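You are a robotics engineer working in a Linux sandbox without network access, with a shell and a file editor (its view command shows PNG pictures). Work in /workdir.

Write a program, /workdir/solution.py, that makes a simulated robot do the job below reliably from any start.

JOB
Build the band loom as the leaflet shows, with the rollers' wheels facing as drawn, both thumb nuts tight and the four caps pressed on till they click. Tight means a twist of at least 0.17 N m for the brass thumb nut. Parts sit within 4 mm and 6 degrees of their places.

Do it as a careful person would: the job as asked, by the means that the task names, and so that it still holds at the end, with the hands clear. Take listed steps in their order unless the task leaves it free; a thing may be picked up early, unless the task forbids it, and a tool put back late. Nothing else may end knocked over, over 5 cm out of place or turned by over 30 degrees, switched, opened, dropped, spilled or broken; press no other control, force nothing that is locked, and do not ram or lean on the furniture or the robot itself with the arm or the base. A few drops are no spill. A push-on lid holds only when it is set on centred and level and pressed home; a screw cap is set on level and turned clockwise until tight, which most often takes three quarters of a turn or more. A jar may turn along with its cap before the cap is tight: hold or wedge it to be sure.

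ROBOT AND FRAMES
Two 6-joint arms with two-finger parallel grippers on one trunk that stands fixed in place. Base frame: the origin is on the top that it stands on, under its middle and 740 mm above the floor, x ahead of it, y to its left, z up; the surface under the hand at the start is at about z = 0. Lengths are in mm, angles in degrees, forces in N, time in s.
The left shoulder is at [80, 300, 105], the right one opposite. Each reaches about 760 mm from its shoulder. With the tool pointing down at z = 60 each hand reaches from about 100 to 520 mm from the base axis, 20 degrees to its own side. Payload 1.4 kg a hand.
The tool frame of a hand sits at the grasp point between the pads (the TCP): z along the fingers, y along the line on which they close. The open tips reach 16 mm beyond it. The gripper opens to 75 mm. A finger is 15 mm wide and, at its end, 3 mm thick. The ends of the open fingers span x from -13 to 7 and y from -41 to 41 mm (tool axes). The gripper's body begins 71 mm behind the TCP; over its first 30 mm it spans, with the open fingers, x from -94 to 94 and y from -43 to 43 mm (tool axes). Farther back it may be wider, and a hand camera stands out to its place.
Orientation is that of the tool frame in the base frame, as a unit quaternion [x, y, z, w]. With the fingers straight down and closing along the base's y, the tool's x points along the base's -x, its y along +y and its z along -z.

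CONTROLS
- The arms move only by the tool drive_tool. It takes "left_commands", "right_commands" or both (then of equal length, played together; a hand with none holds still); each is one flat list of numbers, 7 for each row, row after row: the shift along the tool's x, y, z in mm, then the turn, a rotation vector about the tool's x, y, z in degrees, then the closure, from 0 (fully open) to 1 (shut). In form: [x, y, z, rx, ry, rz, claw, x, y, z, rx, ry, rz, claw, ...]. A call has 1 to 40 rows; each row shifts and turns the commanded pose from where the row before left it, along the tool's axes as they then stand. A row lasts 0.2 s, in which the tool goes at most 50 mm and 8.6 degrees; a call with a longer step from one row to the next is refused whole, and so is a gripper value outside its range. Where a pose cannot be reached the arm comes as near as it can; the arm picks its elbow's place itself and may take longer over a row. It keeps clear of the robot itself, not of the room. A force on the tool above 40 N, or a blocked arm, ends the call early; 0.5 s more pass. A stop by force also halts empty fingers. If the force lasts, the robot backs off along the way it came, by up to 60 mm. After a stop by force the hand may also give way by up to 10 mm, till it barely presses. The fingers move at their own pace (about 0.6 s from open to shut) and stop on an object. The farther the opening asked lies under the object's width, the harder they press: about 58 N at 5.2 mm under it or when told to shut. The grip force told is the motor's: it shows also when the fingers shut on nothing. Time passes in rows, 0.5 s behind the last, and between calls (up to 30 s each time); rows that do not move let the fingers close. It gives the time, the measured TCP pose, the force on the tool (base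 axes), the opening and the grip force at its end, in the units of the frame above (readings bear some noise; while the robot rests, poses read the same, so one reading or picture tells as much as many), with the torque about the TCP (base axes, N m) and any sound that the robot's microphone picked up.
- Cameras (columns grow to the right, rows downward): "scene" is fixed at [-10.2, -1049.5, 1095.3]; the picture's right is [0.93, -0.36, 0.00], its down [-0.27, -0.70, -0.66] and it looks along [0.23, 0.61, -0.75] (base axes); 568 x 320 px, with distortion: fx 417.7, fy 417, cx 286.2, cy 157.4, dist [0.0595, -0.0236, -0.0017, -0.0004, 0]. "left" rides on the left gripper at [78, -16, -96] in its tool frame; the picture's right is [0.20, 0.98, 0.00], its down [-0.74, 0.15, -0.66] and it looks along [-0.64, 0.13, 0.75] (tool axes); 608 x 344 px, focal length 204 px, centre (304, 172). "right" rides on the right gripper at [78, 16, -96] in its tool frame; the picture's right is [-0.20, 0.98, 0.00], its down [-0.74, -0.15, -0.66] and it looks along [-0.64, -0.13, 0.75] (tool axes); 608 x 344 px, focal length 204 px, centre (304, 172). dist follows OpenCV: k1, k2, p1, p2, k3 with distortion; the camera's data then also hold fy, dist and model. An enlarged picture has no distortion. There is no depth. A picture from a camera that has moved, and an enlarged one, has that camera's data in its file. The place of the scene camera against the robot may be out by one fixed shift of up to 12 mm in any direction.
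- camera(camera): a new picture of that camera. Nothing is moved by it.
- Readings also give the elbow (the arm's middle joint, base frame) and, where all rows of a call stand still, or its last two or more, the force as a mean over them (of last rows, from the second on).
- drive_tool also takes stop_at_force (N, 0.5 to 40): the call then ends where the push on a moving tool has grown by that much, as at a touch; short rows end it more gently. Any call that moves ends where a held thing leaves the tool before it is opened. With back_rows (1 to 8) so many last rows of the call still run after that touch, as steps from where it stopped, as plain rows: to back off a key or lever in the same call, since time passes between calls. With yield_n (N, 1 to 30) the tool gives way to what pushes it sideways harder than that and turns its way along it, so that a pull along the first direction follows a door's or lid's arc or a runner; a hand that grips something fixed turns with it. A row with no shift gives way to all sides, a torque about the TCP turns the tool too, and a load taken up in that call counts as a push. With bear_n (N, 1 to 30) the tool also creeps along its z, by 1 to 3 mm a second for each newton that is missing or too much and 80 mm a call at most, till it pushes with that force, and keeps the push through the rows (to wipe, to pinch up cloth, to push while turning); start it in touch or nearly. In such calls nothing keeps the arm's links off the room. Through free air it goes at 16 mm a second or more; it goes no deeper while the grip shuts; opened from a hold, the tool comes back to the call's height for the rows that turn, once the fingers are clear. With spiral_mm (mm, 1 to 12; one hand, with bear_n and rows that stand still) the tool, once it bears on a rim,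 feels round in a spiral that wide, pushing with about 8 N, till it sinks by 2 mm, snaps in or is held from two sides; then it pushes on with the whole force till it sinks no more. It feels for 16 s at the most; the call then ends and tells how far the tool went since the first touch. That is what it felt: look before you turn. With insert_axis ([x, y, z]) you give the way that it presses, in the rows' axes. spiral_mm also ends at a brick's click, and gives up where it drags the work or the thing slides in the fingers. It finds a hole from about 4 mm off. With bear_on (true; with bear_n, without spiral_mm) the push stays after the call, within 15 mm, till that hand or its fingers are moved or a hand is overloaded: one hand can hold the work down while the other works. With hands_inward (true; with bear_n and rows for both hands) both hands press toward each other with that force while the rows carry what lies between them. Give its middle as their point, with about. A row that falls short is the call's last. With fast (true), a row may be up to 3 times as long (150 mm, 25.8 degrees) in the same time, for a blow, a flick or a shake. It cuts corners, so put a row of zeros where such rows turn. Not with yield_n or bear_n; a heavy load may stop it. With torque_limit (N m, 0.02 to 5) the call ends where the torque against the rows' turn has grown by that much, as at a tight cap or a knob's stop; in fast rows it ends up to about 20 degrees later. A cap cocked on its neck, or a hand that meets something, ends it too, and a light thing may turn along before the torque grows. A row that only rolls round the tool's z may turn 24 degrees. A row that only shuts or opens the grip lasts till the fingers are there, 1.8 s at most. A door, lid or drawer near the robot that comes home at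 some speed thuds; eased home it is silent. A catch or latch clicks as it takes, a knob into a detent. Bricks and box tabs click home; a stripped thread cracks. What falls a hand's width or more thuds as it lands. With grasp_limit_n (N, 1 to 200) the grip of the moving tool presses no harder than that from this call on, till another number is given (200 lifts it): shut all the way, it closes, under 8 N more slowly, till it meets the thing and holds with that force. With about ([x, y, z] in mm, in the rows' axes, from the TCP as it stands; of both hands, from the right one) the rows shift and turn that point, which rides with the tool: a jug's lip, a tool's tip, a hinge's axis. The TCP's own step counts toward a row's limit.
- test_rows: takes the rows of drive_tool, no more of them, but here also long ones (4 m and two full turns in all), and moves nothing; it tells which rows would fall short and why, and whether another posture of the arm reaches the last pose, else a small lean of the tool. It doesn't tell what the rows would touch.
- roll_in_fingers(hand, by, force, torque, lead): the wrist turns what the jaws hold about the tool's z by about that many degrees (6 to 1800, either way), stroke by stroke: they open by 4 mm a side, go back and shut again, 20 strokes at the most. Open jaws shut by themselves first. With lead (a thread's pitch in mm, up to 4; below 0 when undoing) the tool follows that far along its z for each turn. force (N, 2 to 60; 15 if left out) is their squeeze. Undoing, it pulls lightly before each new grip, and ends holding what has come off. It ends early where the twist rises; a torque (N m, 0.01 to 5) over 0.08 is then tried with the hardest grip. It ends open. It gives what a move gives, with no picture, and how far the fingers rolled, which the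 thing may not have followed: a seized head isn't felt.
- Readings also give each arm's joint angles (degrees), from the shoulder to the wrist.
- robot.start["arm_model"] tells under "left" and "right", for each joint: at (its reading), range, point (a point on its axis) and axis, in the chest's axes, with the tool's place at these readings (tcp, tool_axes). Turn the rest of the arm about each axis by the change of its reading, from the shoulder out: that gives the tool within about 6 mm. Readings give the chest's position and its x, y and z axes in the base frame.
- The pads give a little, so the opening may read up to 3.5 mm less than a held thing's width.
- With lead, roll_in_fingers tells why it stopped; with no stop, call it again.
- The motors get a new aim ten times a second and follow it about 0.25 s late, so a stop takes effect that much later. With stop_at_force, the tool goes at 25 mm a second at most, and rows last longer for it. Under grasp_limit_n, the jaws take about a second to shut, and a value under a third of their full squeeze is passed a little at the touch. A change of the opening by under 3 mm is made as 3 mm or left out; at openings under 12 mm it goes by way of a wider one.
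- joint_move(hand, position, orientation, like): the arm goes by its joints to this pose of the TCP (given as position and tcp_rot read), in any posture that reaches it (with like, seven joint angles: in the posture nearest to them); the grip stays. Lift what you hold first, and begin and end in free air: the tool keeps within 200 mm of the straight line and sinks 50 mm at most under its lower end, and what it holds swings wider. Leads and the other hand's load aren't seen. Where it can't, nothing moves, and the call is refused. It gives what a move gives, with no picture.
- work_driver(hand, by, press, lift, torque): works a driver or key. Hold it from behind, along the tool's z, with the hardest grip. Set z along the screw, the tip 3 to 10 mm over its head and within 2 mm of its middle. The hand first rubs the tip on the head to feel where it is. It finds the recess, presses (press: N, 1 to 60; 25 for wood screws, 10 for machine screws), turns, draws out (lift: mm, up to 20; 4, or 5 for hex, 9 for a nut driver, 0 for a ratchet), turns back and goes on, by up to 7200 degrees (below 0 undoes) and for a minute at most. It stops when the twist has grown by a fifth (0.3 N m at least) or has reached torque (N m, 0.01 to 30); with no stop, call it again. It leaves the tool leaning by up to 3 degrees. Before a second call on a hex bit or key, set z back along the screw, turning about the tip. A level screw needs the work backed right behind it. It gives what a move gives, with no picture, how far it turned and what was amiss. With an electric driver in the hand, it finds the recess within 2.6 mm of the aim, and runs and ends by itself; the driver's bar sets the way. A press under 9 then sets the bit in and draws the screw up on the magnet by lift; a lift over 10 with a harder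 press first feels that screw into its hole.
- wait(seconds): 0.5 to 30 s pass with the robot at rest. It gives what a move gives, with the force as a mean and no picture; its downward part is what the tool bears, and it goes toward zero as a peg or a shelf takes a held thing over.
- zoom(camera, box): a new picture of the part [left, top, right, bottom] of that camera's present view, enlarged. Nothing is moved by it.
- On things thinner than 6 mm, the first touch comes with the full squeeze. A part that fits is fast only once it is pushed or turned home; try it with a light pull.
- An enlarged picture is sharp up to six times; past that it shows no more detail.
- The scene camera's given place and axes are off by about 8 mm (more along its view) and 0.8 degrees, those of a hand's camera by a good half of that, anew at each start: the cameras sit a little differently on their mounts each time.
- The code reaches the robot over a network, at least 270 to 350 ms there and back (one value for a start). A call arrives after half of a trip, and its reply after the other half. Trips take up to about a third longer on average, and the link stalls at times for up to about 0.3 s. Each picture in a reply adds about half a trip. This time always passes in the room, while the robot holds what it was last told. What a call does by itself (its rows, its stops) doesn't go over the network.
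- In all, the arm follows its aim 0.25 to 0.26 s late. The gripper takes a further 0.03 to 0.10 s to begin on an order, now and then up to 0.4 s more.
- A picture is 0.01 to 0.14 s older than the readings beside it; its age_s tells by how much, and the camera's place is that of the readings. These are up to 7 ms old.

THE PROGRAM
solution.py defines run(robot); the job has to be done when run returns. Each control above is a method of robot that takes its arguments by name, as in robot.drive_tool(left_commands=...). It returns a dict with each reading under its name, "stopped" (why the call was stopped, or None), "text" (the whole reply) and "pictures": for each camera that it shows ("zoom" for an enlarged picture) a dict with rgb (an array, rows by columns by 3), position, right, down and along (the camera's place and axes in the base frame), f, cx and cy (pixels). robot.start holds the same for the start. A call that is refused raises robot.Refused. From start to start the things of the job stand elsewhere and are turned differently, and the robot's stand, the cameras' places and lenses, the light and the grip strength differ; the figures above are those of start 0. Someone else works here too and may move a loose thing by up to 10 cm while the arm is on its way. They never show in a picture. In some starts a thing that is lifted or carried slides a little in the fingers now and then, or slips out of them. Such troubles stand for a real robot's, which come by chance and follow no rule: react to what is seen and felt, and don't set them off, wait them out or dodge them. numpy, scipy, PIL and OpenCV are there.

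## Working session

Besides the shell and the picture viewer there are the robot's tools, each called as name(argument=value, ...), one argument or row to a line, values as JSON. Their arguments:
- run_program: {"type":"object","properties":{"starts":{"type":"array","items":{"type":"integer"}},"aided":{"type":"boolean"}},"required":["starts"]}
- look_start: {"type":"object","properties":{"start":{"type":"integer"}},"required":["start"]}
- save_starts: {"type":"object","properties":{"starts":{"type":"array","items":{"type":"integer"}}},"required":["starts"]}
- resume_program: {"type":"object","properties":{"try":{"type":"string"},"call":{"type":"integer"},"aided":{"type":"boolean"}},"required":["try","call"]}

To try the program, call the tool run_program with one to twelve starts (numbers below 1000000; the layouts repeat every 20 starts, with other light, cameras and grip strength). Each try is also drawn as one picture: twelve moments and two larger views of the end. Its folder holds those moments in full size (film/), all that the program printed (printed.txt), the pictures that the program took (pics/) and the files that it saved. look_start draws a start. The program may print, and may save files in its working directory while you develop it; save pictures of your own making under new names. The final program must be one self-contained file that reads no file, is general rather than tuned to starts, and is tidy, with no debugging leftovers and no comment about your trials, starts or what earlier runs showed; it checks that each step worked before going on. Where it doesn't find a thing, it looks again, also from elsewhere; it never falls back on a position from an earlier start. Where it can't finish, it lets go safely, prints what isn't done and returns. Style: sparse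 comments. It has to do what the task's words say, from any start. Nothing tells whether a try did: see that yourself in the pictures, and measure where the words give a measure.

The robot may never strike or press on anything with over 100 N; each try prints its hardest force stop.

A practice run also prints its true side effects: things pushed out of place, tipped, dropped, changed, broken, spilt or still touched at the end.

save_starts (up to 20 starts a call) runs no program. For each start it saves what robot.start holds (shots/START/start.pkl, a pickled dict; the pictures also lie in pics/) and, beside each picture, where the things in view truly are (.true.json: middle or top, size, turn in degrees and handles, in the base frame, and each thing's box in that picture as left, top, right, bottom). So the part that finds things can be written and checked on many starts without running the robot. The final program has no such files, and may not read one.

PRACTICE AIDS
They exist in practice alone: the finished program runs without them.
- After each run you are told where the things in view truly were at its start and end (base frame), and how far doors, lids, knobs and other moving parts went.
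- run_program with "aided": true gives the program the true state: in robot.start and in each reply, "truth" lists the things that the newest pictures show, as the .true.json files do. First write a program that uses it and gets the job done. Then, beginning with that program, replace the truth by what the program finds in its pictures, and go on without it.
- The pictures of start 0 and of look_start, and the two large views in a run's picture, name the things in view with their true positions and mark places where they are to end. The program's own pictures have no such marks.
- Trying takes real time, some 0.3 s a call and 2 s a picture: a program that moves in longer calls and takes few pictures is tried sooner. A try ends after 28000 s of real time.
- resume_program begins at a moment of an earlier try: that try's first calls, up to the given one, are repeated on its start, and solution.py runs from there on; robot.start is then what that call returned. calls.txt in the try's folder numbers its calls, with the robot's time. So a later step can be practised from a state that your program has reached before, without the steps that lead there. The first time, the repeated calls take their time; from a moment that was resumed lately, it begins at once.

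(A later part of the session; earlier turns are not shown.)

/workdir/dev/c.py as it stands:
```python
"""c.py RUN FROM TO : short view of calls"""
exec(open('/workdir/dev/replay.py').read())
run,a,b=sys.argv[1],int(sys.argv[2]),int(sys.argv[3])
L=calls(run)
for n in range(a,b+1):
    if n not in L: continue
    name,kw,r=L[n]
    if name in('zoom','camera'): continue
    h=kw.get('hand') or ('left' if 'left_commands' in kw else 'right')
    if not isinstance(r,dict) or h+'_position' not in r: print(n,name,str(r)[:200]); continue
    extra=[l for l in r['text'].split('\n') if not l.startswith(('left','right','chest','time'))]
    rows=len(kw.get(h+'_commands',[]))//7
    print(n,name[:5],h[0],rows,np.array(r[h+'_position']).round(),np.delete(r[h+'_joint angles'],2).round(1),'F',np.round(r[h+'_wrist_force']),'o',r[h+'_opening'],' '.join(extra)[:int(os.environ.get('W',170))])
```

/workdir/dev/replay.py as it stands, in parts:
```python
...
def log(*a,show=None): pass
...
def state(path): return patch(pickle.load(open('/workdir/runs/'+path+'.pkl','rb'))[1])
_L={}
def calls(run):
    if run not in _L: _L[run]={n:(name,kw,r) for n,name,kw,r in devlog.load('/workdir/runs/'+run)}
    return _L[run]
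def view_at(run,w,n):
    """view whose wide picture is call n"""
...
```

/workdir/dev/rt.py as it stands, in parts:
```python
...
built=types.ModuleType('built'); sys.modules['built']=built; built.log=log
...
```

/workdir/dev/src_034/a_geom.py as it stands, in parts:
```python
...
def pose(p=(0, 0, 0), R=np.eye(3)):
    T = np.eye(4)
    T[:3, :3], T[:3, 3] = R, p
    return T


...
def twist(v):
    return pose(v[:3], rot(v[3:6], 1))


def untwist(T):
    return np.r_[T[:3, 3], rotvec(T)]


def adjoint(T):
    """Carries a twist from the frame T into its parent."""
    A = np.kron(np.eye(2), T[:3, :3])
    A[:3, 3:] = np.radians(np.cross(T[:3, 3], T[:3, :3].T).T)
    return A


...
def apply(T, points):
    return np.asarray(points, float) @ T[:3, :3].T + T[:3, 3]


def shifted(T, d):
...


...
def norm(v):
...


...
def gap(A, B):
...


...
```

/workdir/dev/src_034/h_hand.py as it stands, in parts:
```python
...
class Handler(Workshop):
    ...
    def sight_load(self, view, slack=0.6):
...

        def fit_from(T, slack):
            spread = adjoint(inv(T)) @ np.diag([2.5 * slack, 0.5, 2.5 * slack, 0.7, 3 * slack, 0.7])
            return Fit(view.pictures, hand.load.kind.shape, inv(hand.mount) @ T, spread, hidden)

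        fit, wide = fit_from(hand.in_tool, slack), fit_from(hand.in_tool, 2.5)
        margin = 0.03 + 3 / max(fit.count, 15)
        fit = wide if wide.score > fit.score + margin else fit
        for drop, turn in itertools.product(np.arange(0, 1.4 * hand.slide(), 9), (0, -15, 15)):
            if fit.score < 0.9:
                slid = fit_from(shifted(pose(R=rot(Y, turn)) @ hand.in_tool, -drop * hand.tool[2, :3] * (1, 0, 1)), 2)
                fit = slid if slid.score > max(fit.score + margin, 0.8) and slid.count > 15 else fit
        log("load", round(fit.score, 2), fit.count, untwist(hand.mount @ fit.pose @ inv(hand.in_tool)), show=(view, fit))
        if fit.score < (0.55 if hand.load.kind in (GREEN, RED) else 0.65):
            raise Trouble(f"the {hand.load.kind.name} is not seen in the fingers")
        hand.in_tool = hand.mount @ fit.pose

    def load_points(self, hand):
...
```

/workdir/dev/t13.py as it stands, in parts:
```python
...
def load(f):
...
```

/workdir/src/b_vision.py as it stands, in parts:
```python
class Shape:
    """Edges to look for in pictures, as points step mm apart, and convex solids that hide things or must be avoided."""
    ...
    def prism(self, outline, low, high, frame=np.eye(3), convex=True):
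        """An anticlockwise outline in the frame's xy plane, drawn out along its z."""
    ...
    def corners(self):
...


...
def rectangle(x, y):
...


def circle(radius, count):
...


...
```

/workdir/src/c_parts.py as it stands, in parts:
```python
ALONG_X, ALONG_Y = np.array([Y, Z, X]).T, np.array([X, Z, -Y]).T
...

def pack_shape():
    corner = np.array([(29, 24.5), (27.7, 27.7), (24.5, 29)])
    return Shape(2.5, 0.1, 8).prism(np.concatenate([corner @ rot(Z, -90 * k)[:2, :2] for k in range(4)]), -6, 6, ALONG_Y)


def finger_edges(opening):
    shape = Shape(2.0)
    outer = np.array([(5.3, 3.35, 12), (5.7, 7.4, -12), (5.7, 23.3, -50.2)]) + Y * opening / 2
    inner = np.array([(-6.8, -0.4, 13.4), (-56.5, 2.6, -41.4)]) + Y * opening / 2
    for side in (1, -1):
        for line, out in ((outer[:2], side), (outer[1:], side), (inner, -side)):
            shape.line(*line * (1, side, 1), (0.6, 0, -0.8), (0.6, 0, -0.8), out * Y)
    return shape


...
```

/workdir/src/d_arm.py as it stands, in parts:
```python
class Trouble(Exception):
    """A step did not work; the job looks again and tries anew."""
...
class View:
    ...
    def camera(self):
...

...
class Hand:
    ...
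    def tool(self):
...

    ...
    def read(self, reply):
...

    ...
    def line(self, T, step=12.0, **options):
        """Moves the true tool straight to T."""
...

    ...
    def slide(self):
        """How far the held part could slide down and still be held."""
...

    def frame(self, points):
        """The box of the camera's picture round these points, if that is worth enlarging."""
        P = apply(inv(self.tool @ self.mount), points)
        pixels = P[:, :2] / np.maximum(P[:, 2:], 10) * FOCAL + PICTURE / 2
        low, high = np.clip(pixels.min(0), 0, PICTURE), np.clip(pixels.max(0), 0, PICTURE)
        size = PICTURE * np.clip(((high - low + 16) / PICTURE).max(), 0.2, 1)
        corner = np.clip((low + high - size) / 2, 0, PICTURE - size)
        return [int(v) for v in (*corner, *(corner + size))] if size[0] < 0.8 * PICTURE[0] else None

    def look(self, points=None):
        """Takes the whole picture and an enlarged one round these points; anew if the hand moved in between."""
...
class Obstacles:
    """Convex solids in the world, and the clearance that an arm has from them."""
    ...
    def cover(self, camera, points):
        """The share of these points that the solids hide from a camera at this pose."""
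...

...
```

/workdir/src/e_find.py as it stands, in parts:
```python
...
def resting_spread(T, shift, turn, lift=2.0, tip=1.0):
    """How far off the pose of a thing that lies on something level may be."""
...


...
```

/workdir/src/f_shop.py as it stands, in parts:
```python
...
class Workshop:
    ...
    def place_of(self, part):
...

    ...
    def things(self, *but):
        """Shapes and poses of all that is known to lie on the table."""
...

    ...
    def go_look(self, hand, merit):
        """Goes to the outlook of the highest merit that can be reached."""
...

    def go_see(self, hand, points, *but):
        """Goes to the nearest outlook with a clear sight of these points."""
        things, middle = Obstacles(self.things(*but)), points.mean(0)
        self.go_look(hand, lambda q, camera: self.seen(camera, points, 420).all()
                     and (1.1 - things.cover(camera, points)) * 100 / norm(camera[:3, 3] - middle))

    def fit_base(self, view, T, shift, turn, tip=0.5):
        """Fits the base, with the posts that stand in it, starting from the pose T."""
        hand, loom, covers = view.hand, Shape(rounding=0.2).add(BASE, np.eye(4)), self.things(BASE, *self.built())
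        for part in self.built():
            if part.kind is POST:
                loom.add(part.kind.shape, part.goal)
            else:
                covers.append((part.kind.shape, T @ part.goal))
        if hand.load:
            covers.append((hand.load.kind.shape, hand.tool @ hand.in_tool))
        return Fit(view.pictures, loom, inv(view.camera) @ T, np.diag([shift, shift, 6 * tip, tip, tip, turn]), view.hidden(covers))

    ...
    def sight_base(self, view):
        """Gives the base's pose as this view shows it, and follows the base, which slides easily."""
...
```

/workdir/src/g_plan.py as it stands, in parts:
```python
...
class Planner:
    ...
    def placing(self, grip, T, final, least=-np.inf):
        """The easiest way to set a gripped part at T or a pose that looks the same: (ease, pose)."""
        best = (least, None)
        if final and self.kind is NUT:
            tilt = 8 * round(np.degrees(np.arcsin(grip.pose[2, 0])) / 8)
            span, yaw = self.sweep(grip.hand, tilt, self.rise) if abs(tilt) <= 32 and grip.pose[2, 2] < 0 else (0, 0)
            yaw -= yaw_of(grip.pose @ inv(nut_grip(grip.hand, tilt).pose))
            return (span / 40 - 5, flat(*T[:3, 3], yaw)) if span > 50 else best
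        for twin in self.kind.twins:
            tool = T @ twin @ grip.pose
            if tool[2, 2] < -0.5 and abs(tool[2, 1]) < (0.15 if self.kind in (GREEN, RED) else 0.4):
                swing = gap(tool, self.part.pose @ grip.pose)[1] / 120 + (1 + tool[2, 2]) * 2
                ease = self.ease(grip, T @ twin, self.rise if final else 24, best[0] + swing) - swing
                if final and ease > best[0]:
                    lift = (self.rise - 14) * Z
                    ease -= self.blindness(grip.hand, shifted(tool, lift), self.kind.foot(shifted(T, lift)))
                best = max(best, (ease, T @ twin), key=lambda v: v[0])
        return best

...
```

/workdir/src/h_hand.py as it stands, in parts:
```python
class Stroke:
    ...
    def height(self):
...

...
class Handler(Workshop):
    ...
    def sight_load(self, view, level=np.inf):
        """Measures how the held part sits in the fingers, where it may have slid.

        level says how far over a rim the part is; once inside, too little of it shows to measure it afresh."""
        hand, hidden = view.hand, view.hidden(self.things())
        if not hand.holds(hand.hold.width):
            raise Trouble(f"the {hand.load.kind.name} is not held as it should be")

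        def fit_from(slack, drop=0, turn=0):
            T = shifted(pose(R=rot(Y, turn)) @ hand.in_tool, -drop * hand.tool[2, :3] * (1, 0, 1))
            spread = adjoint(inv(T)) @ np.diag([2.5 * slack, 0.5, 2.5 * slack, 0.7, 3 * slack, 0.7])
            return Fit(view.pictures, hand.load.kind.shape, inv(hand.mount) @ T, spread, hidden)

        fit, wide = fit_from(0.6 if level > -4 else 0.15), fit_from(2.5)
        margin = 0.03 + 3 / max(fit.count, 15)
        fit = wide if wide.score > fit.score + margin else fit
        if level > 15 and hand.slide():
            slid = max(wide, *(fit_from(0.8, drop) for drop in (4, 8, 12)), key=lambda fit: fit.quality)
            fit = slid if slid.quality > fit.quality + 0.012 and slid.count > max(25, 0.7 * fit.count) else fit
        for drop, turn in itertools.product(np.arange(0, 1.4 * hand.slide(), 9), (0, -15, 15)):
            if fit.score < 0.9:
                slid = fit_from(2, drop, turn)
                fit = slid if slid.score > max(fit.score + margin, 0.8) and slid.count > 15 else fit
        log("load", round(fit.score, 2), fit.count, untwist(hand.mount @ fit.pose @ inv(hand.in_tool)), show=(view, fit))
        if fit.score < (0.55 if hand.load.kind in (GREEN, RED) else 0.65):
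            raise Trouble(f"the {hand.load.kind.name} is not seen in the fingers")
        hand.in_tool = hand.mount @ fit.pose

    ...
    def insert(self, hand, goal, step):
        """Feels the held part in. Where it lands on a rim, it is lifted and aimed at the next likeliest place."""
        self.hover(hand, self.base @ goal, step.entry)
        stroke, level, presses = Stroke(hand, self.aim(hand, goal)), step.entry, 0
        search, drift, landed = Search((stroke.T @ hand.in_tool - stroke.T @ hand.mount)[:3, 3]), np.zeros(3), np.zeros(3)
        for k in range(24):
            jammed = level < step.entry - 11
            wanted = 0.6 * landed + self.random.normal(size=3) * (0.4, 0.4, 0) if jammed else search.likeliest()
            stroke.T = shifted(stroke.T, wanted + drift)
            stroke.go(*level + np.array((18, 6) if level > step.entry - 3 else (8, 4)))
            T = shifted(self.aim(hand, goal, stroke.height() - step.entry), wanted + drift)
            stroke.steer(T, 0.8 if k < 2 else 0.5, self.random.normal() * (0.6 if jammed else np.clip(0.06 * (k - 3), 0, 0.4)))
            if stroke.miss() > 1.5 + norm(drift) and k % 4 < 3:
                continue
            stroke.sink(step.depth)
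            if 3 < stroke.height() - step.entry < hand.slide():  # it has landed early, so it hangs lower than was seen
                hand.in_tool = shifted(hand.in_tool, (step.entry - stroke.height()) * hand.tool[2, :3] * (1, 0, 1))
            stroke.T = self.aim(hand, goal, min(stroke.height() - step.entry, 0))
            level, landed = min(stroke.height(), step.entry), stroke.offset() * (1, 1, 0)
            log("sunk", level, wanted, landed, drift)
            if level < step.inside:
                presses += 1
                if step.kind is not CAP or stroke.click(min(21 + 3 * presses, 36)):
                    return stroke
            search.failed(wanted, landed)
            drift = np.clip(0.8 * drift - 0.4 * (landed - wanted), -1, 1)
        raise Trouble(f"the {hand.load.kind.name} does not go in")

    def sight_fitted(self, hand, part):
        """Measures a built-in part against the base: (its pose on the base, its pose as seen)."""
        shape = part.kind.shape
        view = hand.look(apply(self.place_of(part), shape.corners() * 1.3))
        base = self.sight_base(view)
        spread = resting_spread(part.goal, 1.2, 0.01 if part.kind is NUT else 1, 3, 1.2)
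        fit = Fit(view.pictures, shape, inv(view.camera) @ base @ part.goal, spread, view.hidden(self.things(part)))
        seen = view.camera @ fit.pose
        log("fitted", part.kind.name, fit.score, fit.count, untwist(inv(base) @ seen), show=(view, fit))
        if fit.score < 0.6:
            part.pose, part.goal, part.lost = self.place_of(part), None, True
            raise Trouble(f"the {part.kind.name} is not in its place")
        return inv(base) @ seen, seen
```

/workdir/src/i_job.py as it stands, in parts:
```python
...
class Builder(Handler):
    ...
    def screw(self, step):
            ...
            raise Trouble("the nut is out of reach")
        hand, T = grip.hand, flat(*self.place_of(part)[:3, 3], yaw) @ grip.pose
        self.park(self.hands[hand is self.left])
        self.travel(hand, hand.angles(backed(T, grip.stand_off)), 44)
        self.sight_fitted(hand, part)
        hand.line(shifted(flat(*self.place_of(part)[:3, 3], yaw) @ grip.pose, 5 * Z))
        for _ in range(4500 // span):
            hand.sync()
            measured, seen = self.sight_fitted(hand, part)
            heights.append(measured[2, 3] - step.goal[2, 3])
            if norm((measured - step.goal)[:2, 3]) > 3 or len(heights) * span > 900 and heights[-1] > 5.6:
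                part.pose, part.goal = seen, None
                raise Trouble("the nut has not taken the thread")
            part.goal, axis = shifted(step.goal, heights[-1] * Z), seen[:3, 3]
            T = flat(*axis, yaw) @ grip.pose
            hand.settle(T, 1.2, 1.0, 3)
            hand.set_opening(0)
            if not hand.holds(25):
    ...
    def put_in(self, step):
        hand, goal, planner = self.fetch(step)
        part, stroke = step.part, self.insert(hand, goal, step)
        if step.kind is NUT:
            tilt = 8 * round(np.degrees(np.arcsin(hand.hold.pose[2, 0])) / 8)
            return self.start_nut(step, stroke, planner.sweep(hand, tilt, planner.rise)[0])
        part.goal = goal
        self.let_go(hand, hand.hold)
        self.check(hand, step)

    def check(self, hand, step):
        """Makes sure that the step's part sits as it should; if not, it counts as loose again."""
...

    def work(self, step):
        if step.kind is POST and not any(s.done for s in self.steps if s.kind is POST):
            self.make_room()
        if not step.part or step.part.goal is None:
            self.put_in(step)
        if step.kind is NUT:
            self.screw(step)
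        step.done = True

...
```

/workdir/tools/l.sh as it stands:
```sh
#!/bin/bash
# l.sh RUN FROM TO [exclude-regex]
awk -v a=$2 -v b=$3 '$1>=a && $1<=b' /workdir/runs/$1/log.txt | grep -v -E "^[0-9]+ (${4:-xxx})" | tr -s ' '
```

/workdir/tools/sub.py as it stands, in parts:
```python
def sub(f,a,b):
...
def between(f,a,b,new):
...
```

```bash
cd /workdir && cat > /tmp/e3.py <<'EOF'
exec(open('/workdir/tools/sub.py').read())
between('c_parts.py',"def pack_shape():","def finger_edges",'''def pack_shape():
    corner = 24.5 + 4.5 * circle(1, 16)[:5]
    shape = Shape(2.5, 0.1, 4).prism(np.concatenate([corner @ rot(Z, -90 * k)[:2, :2] for k in range(4)]), -6, 6, ALONG_Y)
    for at in rectangle(49, 49):
        shape.rod(4.5, -6, 6, ALONG_Y, at, (False, False))
    for out, sign in itertools.product((X, Z, -X, -Z), (1, -1)):  # both sides of the white threads
        side = sign * np.cross(out, Y)
        shape.line(29.2 * out + 0.35 * side - 6 * Y, 29.2 * out + 0.35 * side + 6 * Y, out, out, -side)
    del shape.solids[1:]
    return shape


''')
between('h_hand.py',"        def fit_from(slack, drop=0","        log(\"load\"",'''        def fit_from(T, slack):
            spread = adjoint(inv(T)) @ np.diag([2.5 * slack, 0.5, 2.5 * slack, 0.7, 3 * slack, 0.7])
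            return Fit(view.pictures, hand.load.kind.shape, inv(hand.mount) @ T, spread, hidden)

        fit, wide = fit_from(hand.in_tool, 0.6 if level > -4 else 0.15), fit_from(hand.in_tool, 2.5)
        margin = 0.03 + 3 / max(fit.count, 15)
        fit = wide if wide.score > fit.score + margin else fit
        if level > 15 and hand.slide():
            slid = max(wide, *(fit_from(hand.slid(drop), 0.8) for drop in (4, 8, 12)), key=lambda fit: fit.quality)
            fit = slid if slid.quality > fit.quality + 0.012 and slid.count > max(25, 0.7 * fit.count) else fit
        guesses = [hand.slid(drop, turn) for drop in np.arange(0, 1.4 * hand.slide(), 9) for turn in (0, -15, 15)]
        for T in (inv(hand.hold.pose), *guesses):
            if fit.score < 0.9:
                slid = fit_from(T, 2)
                fit = slid if slid.score > max(fit.score + margin, 0.8) and slid.count > 15 else fit
''')
sub('d_arm.py','''    def frame(self, points):''','''    def slid(self, drop, turn=0):
        """How the held part would sit in the tool, had it slid down so far and turned so between the pads."""
        return shifted(pose(R=rot(Y, turn)) @ self.in_tool, -drop * self.tool[2, :3] * (1, 0, 1))

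    def frame(self, points):''')
sub('h_hand.py',"hand.in_tool = shifted(hand.in_tool, (step.entry - stroke.height()) * hand.tool[2, :3] * (1, 0, 1))","hand.in_tool = hand.slid(stroke.height() - step.entry)")
sub('h_hand.py','''            if level < step.inside:
''','''            if level < -4 and step.kind not in (NUT, CAP):
                hand.in_tool = inv(hand.hold.pose)
                raise Trouble(f"the {step.kind.name} has not met the bottom")
            if level < step.inside:
''')
between('h_hand.py',"    def sight_fitted(",None,'''    def sight_fitted(self, hand, part, least=0.6):
        """Measures a built-in part against the base: (its pose on the base, its pose as seen)."""
        kind = part.kind
        view = hand.look(apply(self.place_of(part), kind.shape.corners() * 1.3))
        base, hidden = self.sight_base(view), view.hidden(self.things(part))

        def fit_from(T, *spread):
            return Fit(view.pictures, kind.shape, inv(view.camera) @ base @ T, resting_spread(T, *spread), hidden)

        fit = fit_from(part.goal, 1.2, 0.01 if kind is NUT else 1, 3, 1.2)
        if fit.score < 0.9:
            cocked = [shifted(part.goal, 7 * Z) @ pose(R=rot(axis, a)) for axis, a in ((X, 0), *itertools.product((X, Y), (-18, 18)))]
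            other = max((fit_from(T, 3, 2, 5, 6) for T in cocked), key=lambda fit: fit.score)
            fit = other if other.score > fit.score + 0.1 and other.count > 0.7 * fit.count else fit
        seen = view.camera @ fit.pose
        log("fitted", kind.name, fit.score, fit.count, untwist(inv(base) @ seen), show=(view, fit))
        if fit.score < least - 0.08 * (kind in (GREEN, RED)):
            part.pose, part.goal, part.lost = self.place_of(part), None, True
            raise Trouble(f"the {kind.name} is not in its place")
        return inv(base) @ seen, seen
''')
sub('i_job.py',"""        self.check(hand, step)

    def check(self, hand, step):""","""        self.check(hand, step, 0.8)

    def check(self, hand, step, least):""")
sub('i_job.py',"""        measured, seen = self.sight_fitted(hand, part)
        if step.kind is CAP:""","""        measured, seen = self.sight_fitted(hand, part, least)
        if step.kind is CAP:""")
sub('i_job.py',"            self.check(hand, step)\n","            self.check(hand, step, 0.72)\n")
sub('g_plan.py',"""                swing = gap(tool, self.part.pose @ grip.pose)[1] / 120 + (1 + tool[2, 2]) * 2
                ease = self.ease(grip, T @ twin, self.rise if final else 24, best[0] + swing) - swing
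""","""                cost = gap(tool, self.part.pose @ grip.pose)[1] / 120 + (1 + tool[2, 2]) * 2
                cost += 8 * (final and self.kind is CAP and grip.width > 25)  # fingers at its ends may land on the post
                ease = self.ease(grip, T @ twin, self.rise if final else 24, best[0] + cost) - cost
""")
EOF
python3 /tmp/e3.py; cat > dev/t53.py <<'EOF'
"""replays the last 'fitted' views with the present sight_fitted"""
exec(open('/workdir/dev/replay.py').read())
np.set_printoptions(precision=1,suppress=True,linewidth=220)
seen=[]
built.log=lambda *a,show=None: seen.append(a) if a[0]=='fitted' else None
for d in sorted(glob.glob('/workdir/runs/'+sys.argv[1])):
    run=d.split('/')[-1]; W=[l.split() for l in open(d+'/log.txt')]; out=[]
    for done in [int(w[0]) for w in W if len(w)>2 and w[1]=='DONE' and w[2] in sys.argv[2:]]:
        n=[int(w[0]) for w in W if len(w)>2 and w[1]=='fitted' and int(w[0])<=done][-1]
        w=state(run+'/c%d'%done); v=view_at(run,w,n); v.hand.look=lambda p=None: v; part=w.step.part; goal=part.goal
        try: m,_=w.sight_fitted(v.hand,part); e=untwist(inv(goal)@m)
        except Trouble: e=np.zeros(6)+99
        out.append('%s %.2f%s'%(part.kind.name[:4],seen[-1][2],' '+str(e) if abs(e).max()>2.2 else ''))
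    print(run,' | '.join(out),flush=True); _L.clear()
EOF
(timeout 570 python3 dev/t53.py '035_start*' bar post green red comb card cap > /tmp/a.txt & timeout 570 python3 dev/t53.py '034_start*' bar post green red comb card cap > /tmp/b.txt; wait); cat /tmp/a.txt /tmp/b.txt
```

```text
035_start21 bar 0.97 | post 0.95 | post 0.98 | post 0.97 | post 0.98 | gree 0.83 | red  0.78 | cap 1.00 | cap 1.00 | cap 1.00 | cap 1.00 | comb 0.89 | card 1.00
035_start22 bar 0.97 | post 0.99 | post 0.90 | post 1.00 | post 1.00 | gree 0.82 | red  0.86 | cap 1.00 | cap 0.96 [-2.2  0.6  0.3 -0.4  0.7 -0.6] | cap 1.00 | cap 0.99 | comb 0.99 | card 0.68 [ 1.   1.3  3.2 -0.7  0.3 -0.2]
035_start24 bar 0.91 | post 0.93 | post 1.00 | post 0.97 | post 0.94 | gree 0.84 | red  0.83 | cap 1.00 | cap 1.00 [ 2.3  0.3  1.  -0.2 -0.7  0.3] | cap 0.98 | cap 1.00 | comb 0.87 | card 0.93
035_start26 bar 0.83 | post 0.96 | post 0.95 | post 1.00 | post 0.98 | gree 0.84 | red  0.80 | cap 1.00 | cap 1.00 | cap 0.98 | cap 0.98 | comb 1.00 | card 1.00
035_start27 bar 0.93 | post 0.94 | post 0.97 | post 0.95 | post 0.89 | gree 0.83 | red  0.81 | cap 1.00 | cap 1.00 | cap 1.00 | cap 1.00 | comb 1.00 | card 0.93
035_start31 bar 0.96 | post 0.95 | post 0.99 | post 0.93 | post 1.00 | gree 0.80 | red  0.79 | cap 1.00 | cap 1.00 | cap 1.00 | cap 1.00 | comb 0.83 | card 1.00
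035_start32 bar 0.93 | post 0.99 | post 0.95 | post 0.96 | post 0.89 | gree 0.82 | red  0.84 | cap 0.99 | cap 1.00 | cap 1.00 | cap 0.98 | comb 1.00 | card 1.00
035_start35 bar 0.96 | post 0.93 | post 0.92 | post 0.99 | post 0.99 | gree 0.85 | red  0.83 | cap 1.00 | cap 1.00 | cap 0.97 | cap 1.00 | comb 1.00 | card 0.97
035_start36 bar 1.00 | post 0.85 | post 0.95 | post 0.96 | post 1.00 | gree 0.82 | red  0.83 | cap 1.00 | cap 1.00 | cap 1.00 | cap 0.98 | comb 0.94 | card 1.00
035_start38 bar 0.92 | post 1.00 | post 0.95 | post 0.97 | post 0.97 | gree 0.79 | red  0.84 | cap 1.00 | cap 1.00 | cap 1.00 | cap 0.99 | comb 1.00 | card 1.00
035_start39 bar 0.89 | post 1.00 | post 0.99 | post 0.83 | post 0.91 | gree 0.82 | red  0.80 | cap 1.00 | cap 1.00 | cap 0.98 | cap 1.00 | comb 1.00 | card 1.00
035_start43 bar 0.92 | post 0.98 | post 0.93 | post 0.98 | post 0.99 | gree 0.82 | red  0.83 | cap 1.00 | cap 1.00 | cap 1.00 | cap 1.00 | comb 0.90 | card 1.00 [  3.2   0.1   6.9   0.  -25.8   0.2]
034_start0 bar 0.97 | post 0.92 | post 0.93 | post 0.99 | post 0.98 | gree 0.81 | red  0.82 | cap 1.00 | cap 1.00 | cap 1.00 [ 0.4  2.3 -0.6 -0.9  0.6  0. ] | cap 0.99 | comb 0.90 | card 1.00
034_start10 bar 0.99 | post 0.98 | post 0.97 | post 0.95 | post 0.98 | gree 0.84 | red  0.83 | cap 1.00 | cap 1.00 | cap 1.00 | cap 1.00 | comb 0.93 | card 1.00
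034_start11 bar 0.92 | post 0.97 | post 0.99 | post 0.98 | post 0.95 | gree 0.85 | red  0.83 | cap 1.00 | cap 1.00 | cap 1.00 | cap 1.00 | comb 0.94 [-0.1  0.1  7.8  0.9 -0.1 -0.1] | card 1.00
034_start13 bar 0.97 | post 0.95 | post 0.94 | post 0.99 | post 1.00 | gree 0.84 | red  0.85 [ 0.8 -0.6 -2.5 -0.3 -0.   0.2] | cap 1.00 | cap 1.00 | cap 1.00 | cap 1.00 | comb 1.00 | card 1.00
034_start14 bar 1.00 | post 0.99 | post 0.96 | post 0.99 | post 0.91 | gree 0.77 | red  0.88 [-0.2 -1.1  0.3 -2.5 -0.   0.1] | cap 1.00 | cap 1.00 | cap 0.92 [ 1.5 -1.1 -2.6 -1.4  1.2  0. ] | cap 1.00 | comb 1.00 | card 1.00
034_start16 bar 0.94 | post 0.94 | post 0.97 | post 0.95 | post 0.99 | gree 0.82 | red  0.77 | cap 1.00 | cap 1.00 | cap 1.00 | cap 0.97 | comb 0.90 | card 0.99
034_start23 bar 0.93 | post 0.98 | post 0.93 | post 0.88 | post 1.00 | gree 0.84 | red  0.81 | cap 1.00 | cap 1.00 | cap 0.87 [ 1.2 -0.5  3.3 -0.1 -0.2 -0.4] | cap 0.88 [-0.7  0.5  5.8 -0.4  0.2  0.2] | comb 1.00 | card 0.93
034_start4 bar 0.95 | post 0.90 | post 0.93 | post 0.91 | post 0.93 | gree 0.82 | red  0.81 | cap 0.98 | cap 1.00 | cap 1.00 | cap 1.00 | comb 0.92 | card 0.93
034_start5 bar 0.92 | post 0.94 | post 0.88 | post 0.96 | post 0.95 | gree 0.85 | red  0.80 | cap 1.00 | cap 1.00 | cap 1.00 | cap 1.00 | comb 1.00 | card 1.00
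034_start6 bar 1.00 | post 0.98 | post 0.98 | post 0.97 | post 0.97 | gree 0.83 | red  0.79 | cap 1.00 | cap 1.00 | cap 1.00 | cap 1.00 | comb 1.00 [-0.2 -0.  -3.6  1.  -0.9  0.2] | card 1.00
034_start8 bar 0.99 | post 0.99 | post 0.99 | post 0.94 | post 0.84 | gree 0.85 | red  0.83 | cap 1.00 | cap 1.00 | cap 0.98 | cap 1.00 | comb 0.99 | card 0.94
034_start9 bar 0.95 | post 0.99 | post 0.93 | post 0.96 | post 1.00 | gree 0.81 | red  0.83 | cap 1.00 | cap 1.00 | cap 1.00 | cap 1.00 | comb 0.98 | card 0.98
```

```bash
cd /workdir && cat > /tmp/e4.py <<'EOF'
exec(open('/workdir/tools/sub.py').read())
between('i_job.py',"        self.check(hand, step, 0.8)","    def work(self",'''        if not self.sits(hand, step, 0.8):
            part.lost = True
            raise Trouble(f"the {part.kind.name} does not seem to sit right")

    def sits(self, hand, step, least):
        """Whether the step's part is seen to sit as it should; if not, it counts as loose again."""
        part, goal = step.part, step.part.goal
        measured, seen = self.sight_fitted(hand, part, least)
        if step.kind is CAP:
            right = any(hand.clicked for hand in self.hands)
        elif step.kind is NUT:
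            right = norm((measured - goal)[:2, 3]) < 3
        else:
            right = norm((measured - goal)[:2, 3]) < 3 and (measured - goal)[2, 3] < 3 and gap(measured, goal)[1] < 4.5
        if not right:
            part.pose, part.goal = seen, None
        return right

''')
sub('i_job.py',"            self.check(hand, step, 0.72)\n","            self.sits(hand, step, 0.72)\n")
between('f_shop.py',"    def go_see(","    def fit_base(",'''    def go_see(self, hand, points):
        """Goes to the outlook from which these points show largest and least hidden."""
        things, middle = Obstacles(self.things()), points.mean(0)

        def size(camera):
            ray = camera[:3, 3] - middle
            across = np.linalg.svd(np.cross(points - middle, ray / norm(ray)), compute_uv=False)
            return 150 * np.sqrt(across[0] * across[1]) / np.linalg.norm(points - middle) / norm(ray)

        self.go_look(hand, lambda q, camera: self.seen(camera, points, 420).all() and (1.1 - things.cover(camera, points)) * size(camera))

''')
EOF
python3 /tmp/e4.py; grep -n "def norm" -A3 src/a_geom.py; tools/l.sh 035_start36 895 935 "sight|steer" | cut -c1-150; python3 dev/c.py 035_start36 898 908 | cut -c1-260;  tools/l.sh 035_start35 1040 1200 "sight|steer" | cut -c1-150; python3 dev/c.py 035_start35 1056 1064 | cut -c1-260
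```

```text
67:def norm(v):
68-    return np.linalg.norm(v, axis=-1)
69-
70-
902 plan cap [ 166. -231. 10.] ('right', 'final', -4.9, 9, 32)
905 TROUBLE stopped in row 21 (right hand): the arm was blocked (arm near the robot's body); the commanded pose is now the measured one
898 test_rows {'stopped': None, 'text': "right hand would fall short: row 9, 11, 12, 13, 14, 15, 16, 17, 18 (row 9: the arm would meet the robot's body; short by 5.0 mm and 0.0 degrees; no clear posture reaches the
899 test_rows {'stopped': None, 'text': "right hand would fall short: row 12, 13, 14, 15, 16, 17, 18 (row 12: the arm would meet the robot's body; short by 4.0 mm and 0.0 degrees; no clear posture reaches the last 
900 test_rows {'stopped': None, 'text': "right hand would fall short: row 9, 10, 11, 12, 13, 14, 15, 16, 17, 18, 19, 20, 21, 22, 23, 24, 25 (row 9: the arm would meet the robot's body; short by 8.0 mm and 0.0 degre
901 test_rows {'stopped': None, 'text': "right hand would fall short: row 8, 9, 10, 11, 12, 13, 14, 15, 16, 17, 18, 19, 20, 21, 22, 23, 24, 25, 26, 27, 28 (row 8: the arm would meet the robot's body; short by 14.0 
902 test_rows {'stopped': None, 'text': "right hand would fall short: row 7, 8, 9, 10, 11, 12, 13, 14, 15, 16, 17, 18, 19, 20, 21, 22, 23, 24, 25, 26, 27, 28 (row 7: the arm would meet the robot's body; short by 26
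903 joint r 0 [241. -17. 154.] [ 59.2  18.7  75.2  81.2  86.  -30.1] F [-2. -2. -1.] o 37.6 
904 test_rows {'stopped': None, 'text': 'every row is in reach', 'every row is in reach': '', 'pictures': {}}
905 drive r 21 [ 163. -229.   71.] [ 27.3 -29.2 137.6  69.6  96.6  53. ] F [-2. -2. -3.] o 74.6 stops so far: 1 stopped in row 21 (right hand): the arm was blocked (arm near the robot's body); the commanded pose is now the measured one
906 drive l 2 [231. 472. 224.] [-45.3 -17.8  98.1  72.2  90.1   0.2] F [-1.  0. -3.] o 28.4 stops so far: 1
907 drive r 2 [ 164. -229.   71.] [ 27.3 -29.2 137.6  69.6  96.6  53. ] F [-1. -3. -1.] o 74.6 stops so far: 1
908 drive r 1 [ 164. -229.   72.] [ 27.3 -29.2 137.5  69.6  96.6  53. ] F [-1. -2. -2.] o 74.6 stops so far: 1
1057 plan cap [ 127. -188. 10.] ('right', 'final', -8.4, 16, 32)
1062 TROUBLE stopped in row 18 (right hand): the arm was blocked (arm near the robot's body); the commanded pose is now the measured one
1104 plan cap [ 127. -188. 10.] ('left', array([ 350., -120.]), -12.7, 32, 22)
1108 part cap 1.0 115 0.78 [ 4.02 0.04 0.2 -0.03 -0.41 -0.42]
1112 part cap 1.0 116 0.68 [ 0.49 -0.1 -0.21 0. 0.08 -0.14]
1118 settled (np.float64(1.044659931509637), np.float64(0.14848898352431736))
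1119 shut 21.4 [-0.31 0.25 0.61 -0.04 0.06 -0.18]
1122 load 0.99 80 [-0.62 -0.58 0.15 0.07 -0.08 -0.28]
1127 load 1.0 80 [ 0.04 -0.01 -0.11 0.06 0.11 -0.11]
1129 down -0.98
1134 part cap 0.99 116 0.79 [ 1.05 -0.91 0.1 -0.02 -0.3 0.26]
1135 plan cap [ 352. -120. 10.] ('left', 'final', -0.6, 40, 22)
1139 part cap 0.99 87 0.87 [-1.81 -0.28 -1.31 0.19 0.57 -0.34]
1143 part cap 1.0 121 0.83 [ 1.32 1.49 -0.05 -0.4 -0.07 0.23]
1149 settled (np.float64(0.5377713892194814), np.float64(0.14277850738044387))
1150 shut 21.4 [ 0.35 0.03 0.28 -0.02 0.04 -0.17]
1153 load 0.91 86 [ 0.56 -0.58 -0.71 0.48 -1.46 -0.28]
1158 load 0.92 85 [ 0.19 0.05 0.38 -0. 2.06 0.02]
1158 off [-1.36 5.76 33.77 -0.7 -1.87 -0.02]
1161 load 0.93 67 [ 0.11 -0.04 -0.17 -0.22 0.02 -0.1 ]
1161 off [ 1.69 0.91 6.78 -0.3 -1.34 0.41]
1164 load 0.9 72 [-0.18 0.02 0.37 -0.01 -0.15 0.08]
1164 off [-0.69 -0.35 16.31 -0.09 0.12 0.07]
1165 sink 16.31 6.05 0.9 [ 1.7 -6.2 1.8]
1166 sink 6.05 5.74 2.62 [ 2.1 -6.2 3.5]
1168 load 0.92 73 [ 0.16 -0.24 -2.29 0.16 -5.55 0.08]
1168 off [-1.74 -0.01 7.91 -0.62 7.04 0.07]
1168 sunk 7.92 [0. 0. 0.] [ 0.09 -1.7 0. ] [0. 0. 0.]
1168 TROUBLE out of reach
1173 load 0.93 89 [ 0.66 -0.15 -0.12 0.28 1.24 0.07]
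1178 load 0.95 85 [ 0.27 0.26 4.74 -0.3 4.24 0.01]
1180 down -1.09
1185 part cap 0.99 119 0.77 [ 0.33 -0.45 -0.7 -0.15 0. 0.51]
1188 plan cap [370. -60. 9.] ('right', 'final', -2.0, 0, 22)
1194 part cap 0.97 97 0.97 [-5.54 0.45 -0.57 -0.15 -0.81 -0.05]
1198 part cap 1.0 81 0.86 [ 0.29 -0.67 -0.36 -0.06 -0.29 -0.23]
1056 test_rows {'stopped': None, 'text': 'every row is in reach', 'every row is in reach': '', 'pictures': {}}
1057 test_rows {'stopped': None, 'text': 'every row is in reach', 'every row is in reach': '', 'pictures': {}}
1058 joint r 0 [ 282. -277.  152.] [ -8.7 -11.1 109.4  81.8  85.7  84.6] F [-3.  0. -2.] o 38.0 
1059 test_rows {'stopped': None, 'text': 'every row is in reach', 'every row is in reach': '', 'pictures': {}}
1060 test_rows {'stopped': None, 'text': 'every row is in reach', 'every row is in reach': '', 'pictures': {}}
1061 test_rows {'stopped': None, 'text': 'every row is in reach', 'every row is in reach': '', 'pictures': {}}
1062 drive r 19 [ 130. -182.   80.] [ 59.6 -41.4 140.7  68.1 104.3  72.7] F [-2. -0. -3.] o 74.9 stops so far: 1 stopped in row 18 (right hand): the arm was blocked (arm near the robot's body); the commanded pose is now the measured one
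1063 drive l 2 [230. 470. 223.] [-44.7 -18.6  98.8  71.9  90.7   0.5] F [-2. -1. -1.] o 28.1 stops so far: 1
1064 drive r 2 [ 130. -182.   80.] [ 59.6 -41.4 140.6  68.1 104.4  72.7] F [-2. -1. -3.] o 74.9 stops so far: 1
```

```bash
cd /workdir && cat > /tmp/t.py <<'EOF'
exec(open('/workdir/dev/replay.py').read())
np.set_printoptions(precision=1,suppress=True,linewidth=220)
for run,n in (('035_start36',905),('035_start35',1062)):
    L=calls(run); w=state(run+'/c%d'%n); h=w.right
    k=n
    while L[k][0]!='joint_move': k-=1
    kw=L[k][1]; T=pose(kw['position'],Rotation.from_quat(kw['orientation']).as_matrix())
    rows=np.array(L[n][1]['right_commands']).reshape(-1,7)
    for i,r in enumerate(rows):
        T=T@twist(r[:6])
        if i>len(rows)-5: print(i+1,T[:3,3],h.chain.ik(T))
    print(L[n][2]['text'][:900]); print('zero',h.arm.zero, L[k][2]['time'])
EOF
python3 /tmp/t.py; tools/l.sh 035_start36 905 1010 "sight|steer|load|off|sink|press" | cut -c1-150; grep -l "near the robot" runs/03*/log.txt
```

```text
18 [ 173.9 -217.2   86.6] [ 30.  -25.5 132.2  70.5  95.9  46.4]
19 [ 168.7 -223.8   78.3] [ 28.4 -27.9 135.3  69.9  96.5  50.6]
20 [ 163.5 -230.1   69.6] [ 26.8 -30.3 138.4  69.3  97.   54.8]
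21 [ 158.5 -236.1   60.4] [ 25.2 -32.7 141.6  68.7  97.5  59. ]
time: 1397.6
left_position: [229.9, 472.4, 224.8]
left_tcp_rot: [-0.377, 0.894, 0.094, 0.224]
left_wrist_force: [0.3, 0.3, 0.4]
left_ft_torque: [0.0, 0.0, -0.01]
left_opening: 28.4
left_grip_force: 0.0
left_joint angles: [-45.4, -18.3, 0.0, 98.3, 71.9, 90.1, 0.2]
left_elbow: [15.8, 255.1, 356.0]
right_position: [163.4, -228.9, 71.3]
right_tcp_rot: [0.223, 0.973, -0.033, 0.051]
right_wrist_force: [-1.9, -2.0, -2.7]
right_ft_torque: [-0.01, -0.01, -0.01]
right_opening: 74.6
right_grip_force: 0.1
right_joint angles: [27.3, -29.2, 0.0, 137.6, 69.6, 96.6, 53.0]
right_elbow: [-37.0, -350.1, 335.1]
right joints allow a turn about the tool's z of: [40.0, -50.0]
chest position: [0.0, 0.1, 105.1]
chest axes: [[1.0, 0.0, 0.0], [0.0, 1.0, 0.0], [0.0, 0.0, 1.0]]
stops so far: 1
stopped in row 21 (right hand): the arm was blocked (arm near the robot's body); the commanded pose is now the measured one
zero [ 0.6 -0.1 -0.  -1.7 -0.4 -0. ] 1392.1
16 [ 131.5 -180.    82.8] [ 60.  -41.3 140.2  68.1 104.8  72.7]
17 [ 123.  -179.9   75.9] [ 64.9 -43.  142.3  67.2 106.1  71.8]
18 [ 122.  -182.1   67.7] [ 64.9 -38.9 142.3  67.2 106.1  71.8]
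19 [ 121.1 -184.    61.9] [ 64.9 -35.9 142.3  67.2 106.1  71.8]
time: 1467.4
left_position: [229.7, 470.7, 223.7]
left_tcp_rot: [-0.376, 0.894, 0.097, 0.224]
left_wrist_force: [0.1, 0.7, 1.5]
left_ft_torque: [0.0, 0.04, 0.0]
left_opening: 28.1
left_grip_force: 0.0
left_joint angles: [-44.8, -18.7, 0.0, 98.8, 71.7, 90.7, 0.6]
left_elbow: [13.8, 254.2, 355.0]
right_position: [130.0, -181.5, 80.3]
right_tcp_rot: [0.126, 0.978, 0.05, 0.158]
right_wrist_force: [-2.0, -0.2, -3.1]
right_ft_torque: [0.01, -0.05, -0.01]
right_opening: 74.9
right_grip_force: 0.1
right_joint angles: [59.6, -41.4, 0.0, 140.7, 68.1, 104.3, 72.7]
right_elbow: [-18.0, -432.9, 303.0]
right joints allow a turn about the tool's z of: [20.0, -70.0]
chest position: [-0.0, 0.1, 105.1]
chest axes: [[1.0, 0.0, 0.0], [0.0, 1.0, 0.0], [0.0, 0.0, 1.0]]
stops so far: 1
stopped in row 18 (right hand): the arm was blocked (arm near the robot's body); the commanded pose is now the measured one
zero [-0.4 -0.2  0.6  1.2 -0.9 -2.6] 1461.9
905 TROUBLE stopped in row 21 (right hand): the arm was blocked (arm near the robot's body); the commanded pose is now the measured one
947 plan cap [ 166. -231. 10.] ('left', array([150., 0.]), -5.3, 32, 22)
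951 part cap 1.0 83 0.78 [-0.26 0.67 -1.76 0.04 0.01 -0.55]
955 part cap 1.0 88 0.69 [-0.25 0.37 -0.96 0.15 0.11 0. ]
961 settled (np.float64(1.1694360609861418), np.float64(0.3567998673705861))
962 shut 21.6 [-0. -0.54 0.87 0.2 0.07 -0.16]
972 down -1.02
977 part cap 1.0 83 0.81 [ 0.03 0.15 -0.27 0.47 -0.23 -0.21]
977 plan cap [151. -1. 10.] ('right', 'final', 4.3, 0, 22)
983 part cap 1.0 76 1.0 [ 1.58 -1. -2.26 -0.08 1.37 -0.06]
987 part cap 1.0 76 0.95 [-0.25 0.13 -0.12 -0.19 0.52 0.01]
992 settled (np.float64(0.34174540231803013), np.float64(0.25102008438032064))
993 shut 21.6 [ 0.08 0.27 -0.24 -0.15 0.24 0.1 ]
1005 sink 11.79 1.35 0.85 [3.2 0.6 0.9]
1006 sink 1.35 0.37 0.72 [3.5 1.3 2.1]
1008 sunk 1.11 [0. 0. 0.] [-0.1 -0.12 0. ] [0. 0. 0.]
1009 press 11 [ 1. 1.4 11.3] False
1010 press 14 [-0.6 0.7 11.9] False
runs/033_start15/log.txt
runs/034_start16/log.txt
runs/035_start35/log.txt
runs/035_start36/log.txt
```

```bash
cd /workdir && cat > /tmp/t.py <<'EOF'
import sys,glob,numpy as np; sys.path.insert(0,'dev'); import devlog
np.set_printoptions(precision=0,suppress=True,linewidth=220)
for d in sorted(glob.glob('/workdir/runs/03[2345]_start*')):
    best={}; 
    try: L=list(devlog.load(d))
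    except Exception as e: print(d,e); continue
    for n,name,kw,r in L:
        if name!='drive_tool' or 'left_joint angles' not in r: continue
        h='left' if 'left_commands' in kw else 'right'; q=np.delete(r[h+'_joint angles'],2)
        if r['stopped'] and 'blocked' in r['stopped']: print('   BLOCK',d[14:],n,h,q)
        elif q[2]>129:
            key=(h,n//60)
            if key not in best or q[2]>best[key][1][2]: best[key]=(n,q)
    if best: print(d[14:],*['%s%d%s'%(k[0][0],v[0],v[1]) for k,v in best.items()],flush=True)
EOF
timeout 570 python3 /tmp/t.py
```

```text
033_start1 r1051[ 22. -20. 136.  26. 105.  24.] r1095[ 22. -19. 137.  26. 103.  24.]
033_start12 l578[ 23. -14. 132.  64.  90. -74.] r737[-11. -13. 137.  33.  84. -12.] r964[ 59.  -0. 132.  55.  95. -55.] l1007[ 32. -18. 137.  18. 113.  16.]
   BLOCK 033_start15 996 right [ 63. -47. 141.  68. 106.  73.]
033_start15 l544[ 50. -20. 136.  65.  88. -37.] r672[ 19. -33. 141.  69.  82. -68.] r735[-39. -16. 138.  52.  86. -42.] r813[  7. -19. 132.  61.  91.  10.] r873[ 81.  -4. 131.  48.  97.  64.] r998[ 63. -47. 141.  68. 106.  73.] r1056[ 69. -47. 134.  75. 107.  79.] r1312[ 50. -28. 149.  55.  96.  59.] r1370[ 29. -30. 130.  79.  89. -59.]
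033_start17 r839[ 30. -20. 146.  56.  88.  52.] r840[ 30. -20. 146.  55.  88.  52.] r946[  8. -21. 138.  21.  94.   7.] r1002[  9. -22. 138.  22.  95.   9.] r1038[  8. -21. 141.  20.  94.   8.]
033_start18 r617[ -5. -29. 150.  52.  78. -52.] r1060[  4. -15. 142.  24.  93.   0.] r1250[ 68. -10. 136.  46.  79. -50.] l1307[ 77.  -8. 143.   2. 102.  10.]
033_start19 r1017[-25. -16. 138.  66.  89.  14.] r1022[-26. -14. 142.  58.  89.  14.] r1120[  8. -14. 132.  35.  93.   6.]
033_start2 r119[ 47. -16. 134.  22. 124.  40.] r160[ 47. -16. 135.  21. 124.  39.] r208[ 47. -16. 136.  20. 124.  40.] r263[ 47. -16. 135.  21. 124.  40.] r1074[  8. -19. 131.  38.  94.  11.] r1100[  8. -20. 136.  31.  94.  11.]
033_start3 r168[-12. -19. 144.  55.  84. -60.] l680[ 36. -14. 130.  53.  75. -52.] r1112[  9. -14. 132.  34.  95.   5.]
033_start4 r222[-46. -28. 151.  39.  70.  16.] r447[-14. -24. 147.  42.  91. -28.] r1301[ 24. -26. 143.  26. 103.  19.] r1342[ 24. -26. 144.  22. 103.  19.] r1409[ 24. -24. 145.  22. 103.  19.]
033_start6 l545[ 23. -16. 132.  60.  82. -73.] r750[ -7.  -4. 130.  56.  90.  -4.]
033_start7 r282[ -5. -25. 150.  60.  90.  23.] r838[ 18. -23. 136.  62.  86. -72.] r842[ 18. -23. 136.  62.  86. -72.] r942[ 65.  -8. 135.  35.  90. -10.] r1127[ 26. -22. 137.  39. 102.  24.]
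034_start10 r839[ 50. -26. 147.  55.  93. -88.] r840[ 50. -26. 148.  54.  93. -88.] r943[  9. -16. 130.  37.  94.  10.]
034_start11 r613[-20. -24. 148.  50.  76. -46.] l1030[ 15. -12. 129.  63.  79. -78.] r1239[-10.  -6. 133.  33.  84.  -7.] l1384[ 81.  -7. 134.  51. 103.  80.] l1606[ 30. -15. 135.  16. 108.  19.]
034_start13 r708[ -9.  -9. 135.  31.  85. -12.] r734[ -9.  -4. 130.  33.  85. -11.] l1046[ 34. -14. 130.  20. 113.  22.]
034_start14 r763[  2. -15. 139.  28.  90.   2.]
   BLOCK 034_start16 1007 right [ 28. -28. 136.  70.  96.  52.]
034_start16 l505[ 44. -20. 136.  62.  88. -46.] r796[  6. -19. 134.  65.  75. -84.] r1009[ 28. -28. 136.  70.  96.  52.] l1071[ 72.  -4. 136.  14.  79. -14.] r1196[ 29. -32. 142.  35. 108.  23.] r1248[ 28. -31. 143.  31. 109.  22.] r1273[ 29. -31. 145.  30. 108.  23.]
034_start23 r169[-12. -18. 144.  55.  84. -60.] l570[ 36. -13. 130.  53.  76. -52.] r973[ 10. -13. 132.  35.  96.   6.]
034_start4 r178[-35. -32. 144.  52.  69. -47.] r239[-25. -32. 152.  39.  78. -35.] r240[-26. -32. 152.  39.  77. -36.] r330[-34. -14. 140.  46.  78.   4.] r588[-22.  -8. 129.  59.  88.  -7.] r634[-47. -34. 147.  58.  80.  90.] r795[-35. -31. 143.  52.  69. -47.] r854[-25. -33. 153.  39.  78. -37.] r916[-25. -33. 152.  39.  78. -35.] r979[-20. -25. 148.  42.  83. -31.] r1774[ 24. -26. 144.  22. 104.  19.] r1823[ 24. -25. 144.  21. 104.  19.] r1894[ 25. -25. 146.  20. 104.  20.]
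034_start5 l528[  4. -14. 132.  63.  90. -84.] l644[ 14. -15. 131.  59.  74. -74.]
034_start6 l584[ 23. -16. 132.  61.  82. -73.] r789[ -8. -14. 137.  45.  88.  -5.] l1073[ 38. -16. 135.  18. 115.  22.] l1225[ 64. -24. 154.  -4.  69. -19.]
034_start8 r648[  4. -30. 142.  71.  87. -88.] r684[-36.  -5. 130.  52.  85. -36.] r760[ -9. -18. 131.  61.  87. -11.] r1218[  9. -24. 138.  52.  90.   7.]
034_start9 l535[ 15. -13. 130.  62.  83. -77.] r719[-10. -10. 135.  34.  84.  -7.] r720[-10. -10. 135.  33.  84.  -8.] r889[ 45.  -3. 133.  52.  86.  85.] l978[ 29. -13. 132.  18. 110.  19.]
035_start21 r1078[ 21. -20. 133.  32. 104.  24.] r1083[ 22. -19. 138.  25. 104.  24.]
035_start22 r110[ 47. -15. 134.  22. 124.  39.] r173[ 47. -16. 136.  18. 124.  39.] r1347[  9. -19. 134.  32.  96.  12.]
035_start24 r151[-22. -17. 135.  56.  84. -22.] r1243[ 24. -24. 145.  22. 103.  20.]
035_start26 l576[ 23. -16. 132.  60.  82. -74.] r820[ -8. -16. 139.  44.  88.  -5.] r877[-26.  -6. 131.  51.  87. -23.] r1138[ 40. -22. 143.  18. 119.  31.] r1180[ 40. -21. 147.  11. 120.  30.] r1236[ 40. -21. 147.  11. 120.  30.] r1260[ 40. -22. 147.  12. 120.  30.]
035_start27 r586[ -7. -23. 149.  58.  90.  22.] r1137[ 14. -23. 136.  62.  84. -75.] r1140[ 14. -23. 136.  62.  84. -75.] r1245[ 66. -10. 136.  34.  90. -10.] r1461[ 24. -20. 135.  40. 101.  23.]
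035_start31 r553[-17. -25. 148.  49. 100.  45.] l989[ 15. -12. 130.  62.  80. -77.] r1187[-10.  -5. 132.  35.  85.  -6.] l1513[ 30. -14. 133.  16. 108.  19.]
035_start32 l509[ 16. -17. 133.  63.  83. -80.] r698[-11. -13. 138.  32.  84. -12.] r919[ 61.   2. 131.  56.  97. -53.] l957[ 32. -18. 137.  19. 113.  17.] l961[ 27.  -6. 136.   5. 110.  14.]
   BLOCK 035_start35 1062 right [ 60. -41. 141.  68. 104.  73.]
035_start35 l618[ 50. -20. 136.  64.  87. -37.] r754[ 20. -34. 141.  69.  81. -67.] r813[-38. -16. 138.  52.  86. -43.] r896[  9. -22. 133.  59.  92.  11.] r900[  8. -22. 133.  59.  91.  11.] r1064[ 60. -41. 141.  68. 104.  73.] r1224[ 29. -29. 129.  79.  89. -58.]
   BLOCK 035_start36 905 right [ 27. -29. 138.  70.  97.  53.]
035_start36 l515[ 43. -20. 136.  62.  88. -46.] r693[  6. -18. 134.  65.  74. -84.] r720[-22.  -8. 132.  44.  85. -21.] r907[ 27. -29. 138.  70.  97.  53.] l972[ 71.  -5. 137.  13.  79. -14.] r1076[ 29. -31. 133.  45. 108.  23.] r1091[ 30. -30. 145.  31. 110.  24.]
035_start38 r822[ -8. -21. 146.  51.  96.  33.] r1225[  4. -16. 143.  22.  92.  -0.] r1413[ 68.  -9. 136.  45.  78. -51.] l1473[ 77.  -9. 145.  -0. 102.  10.]
035_start39 r1068[-26. -15. 143.  57.  89.  15.] r1139[  8. -14. 129.  38.  94.   6.] r1144[  8. -14. 132.  34.  93.   6.]
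035_start43 r171[-13. -19. 144.  55.  84. -61.] l570[ 36. -13. 130.  53.  75. -52.] r1009[  9. -13. 132.  34.  95.   5.]
```

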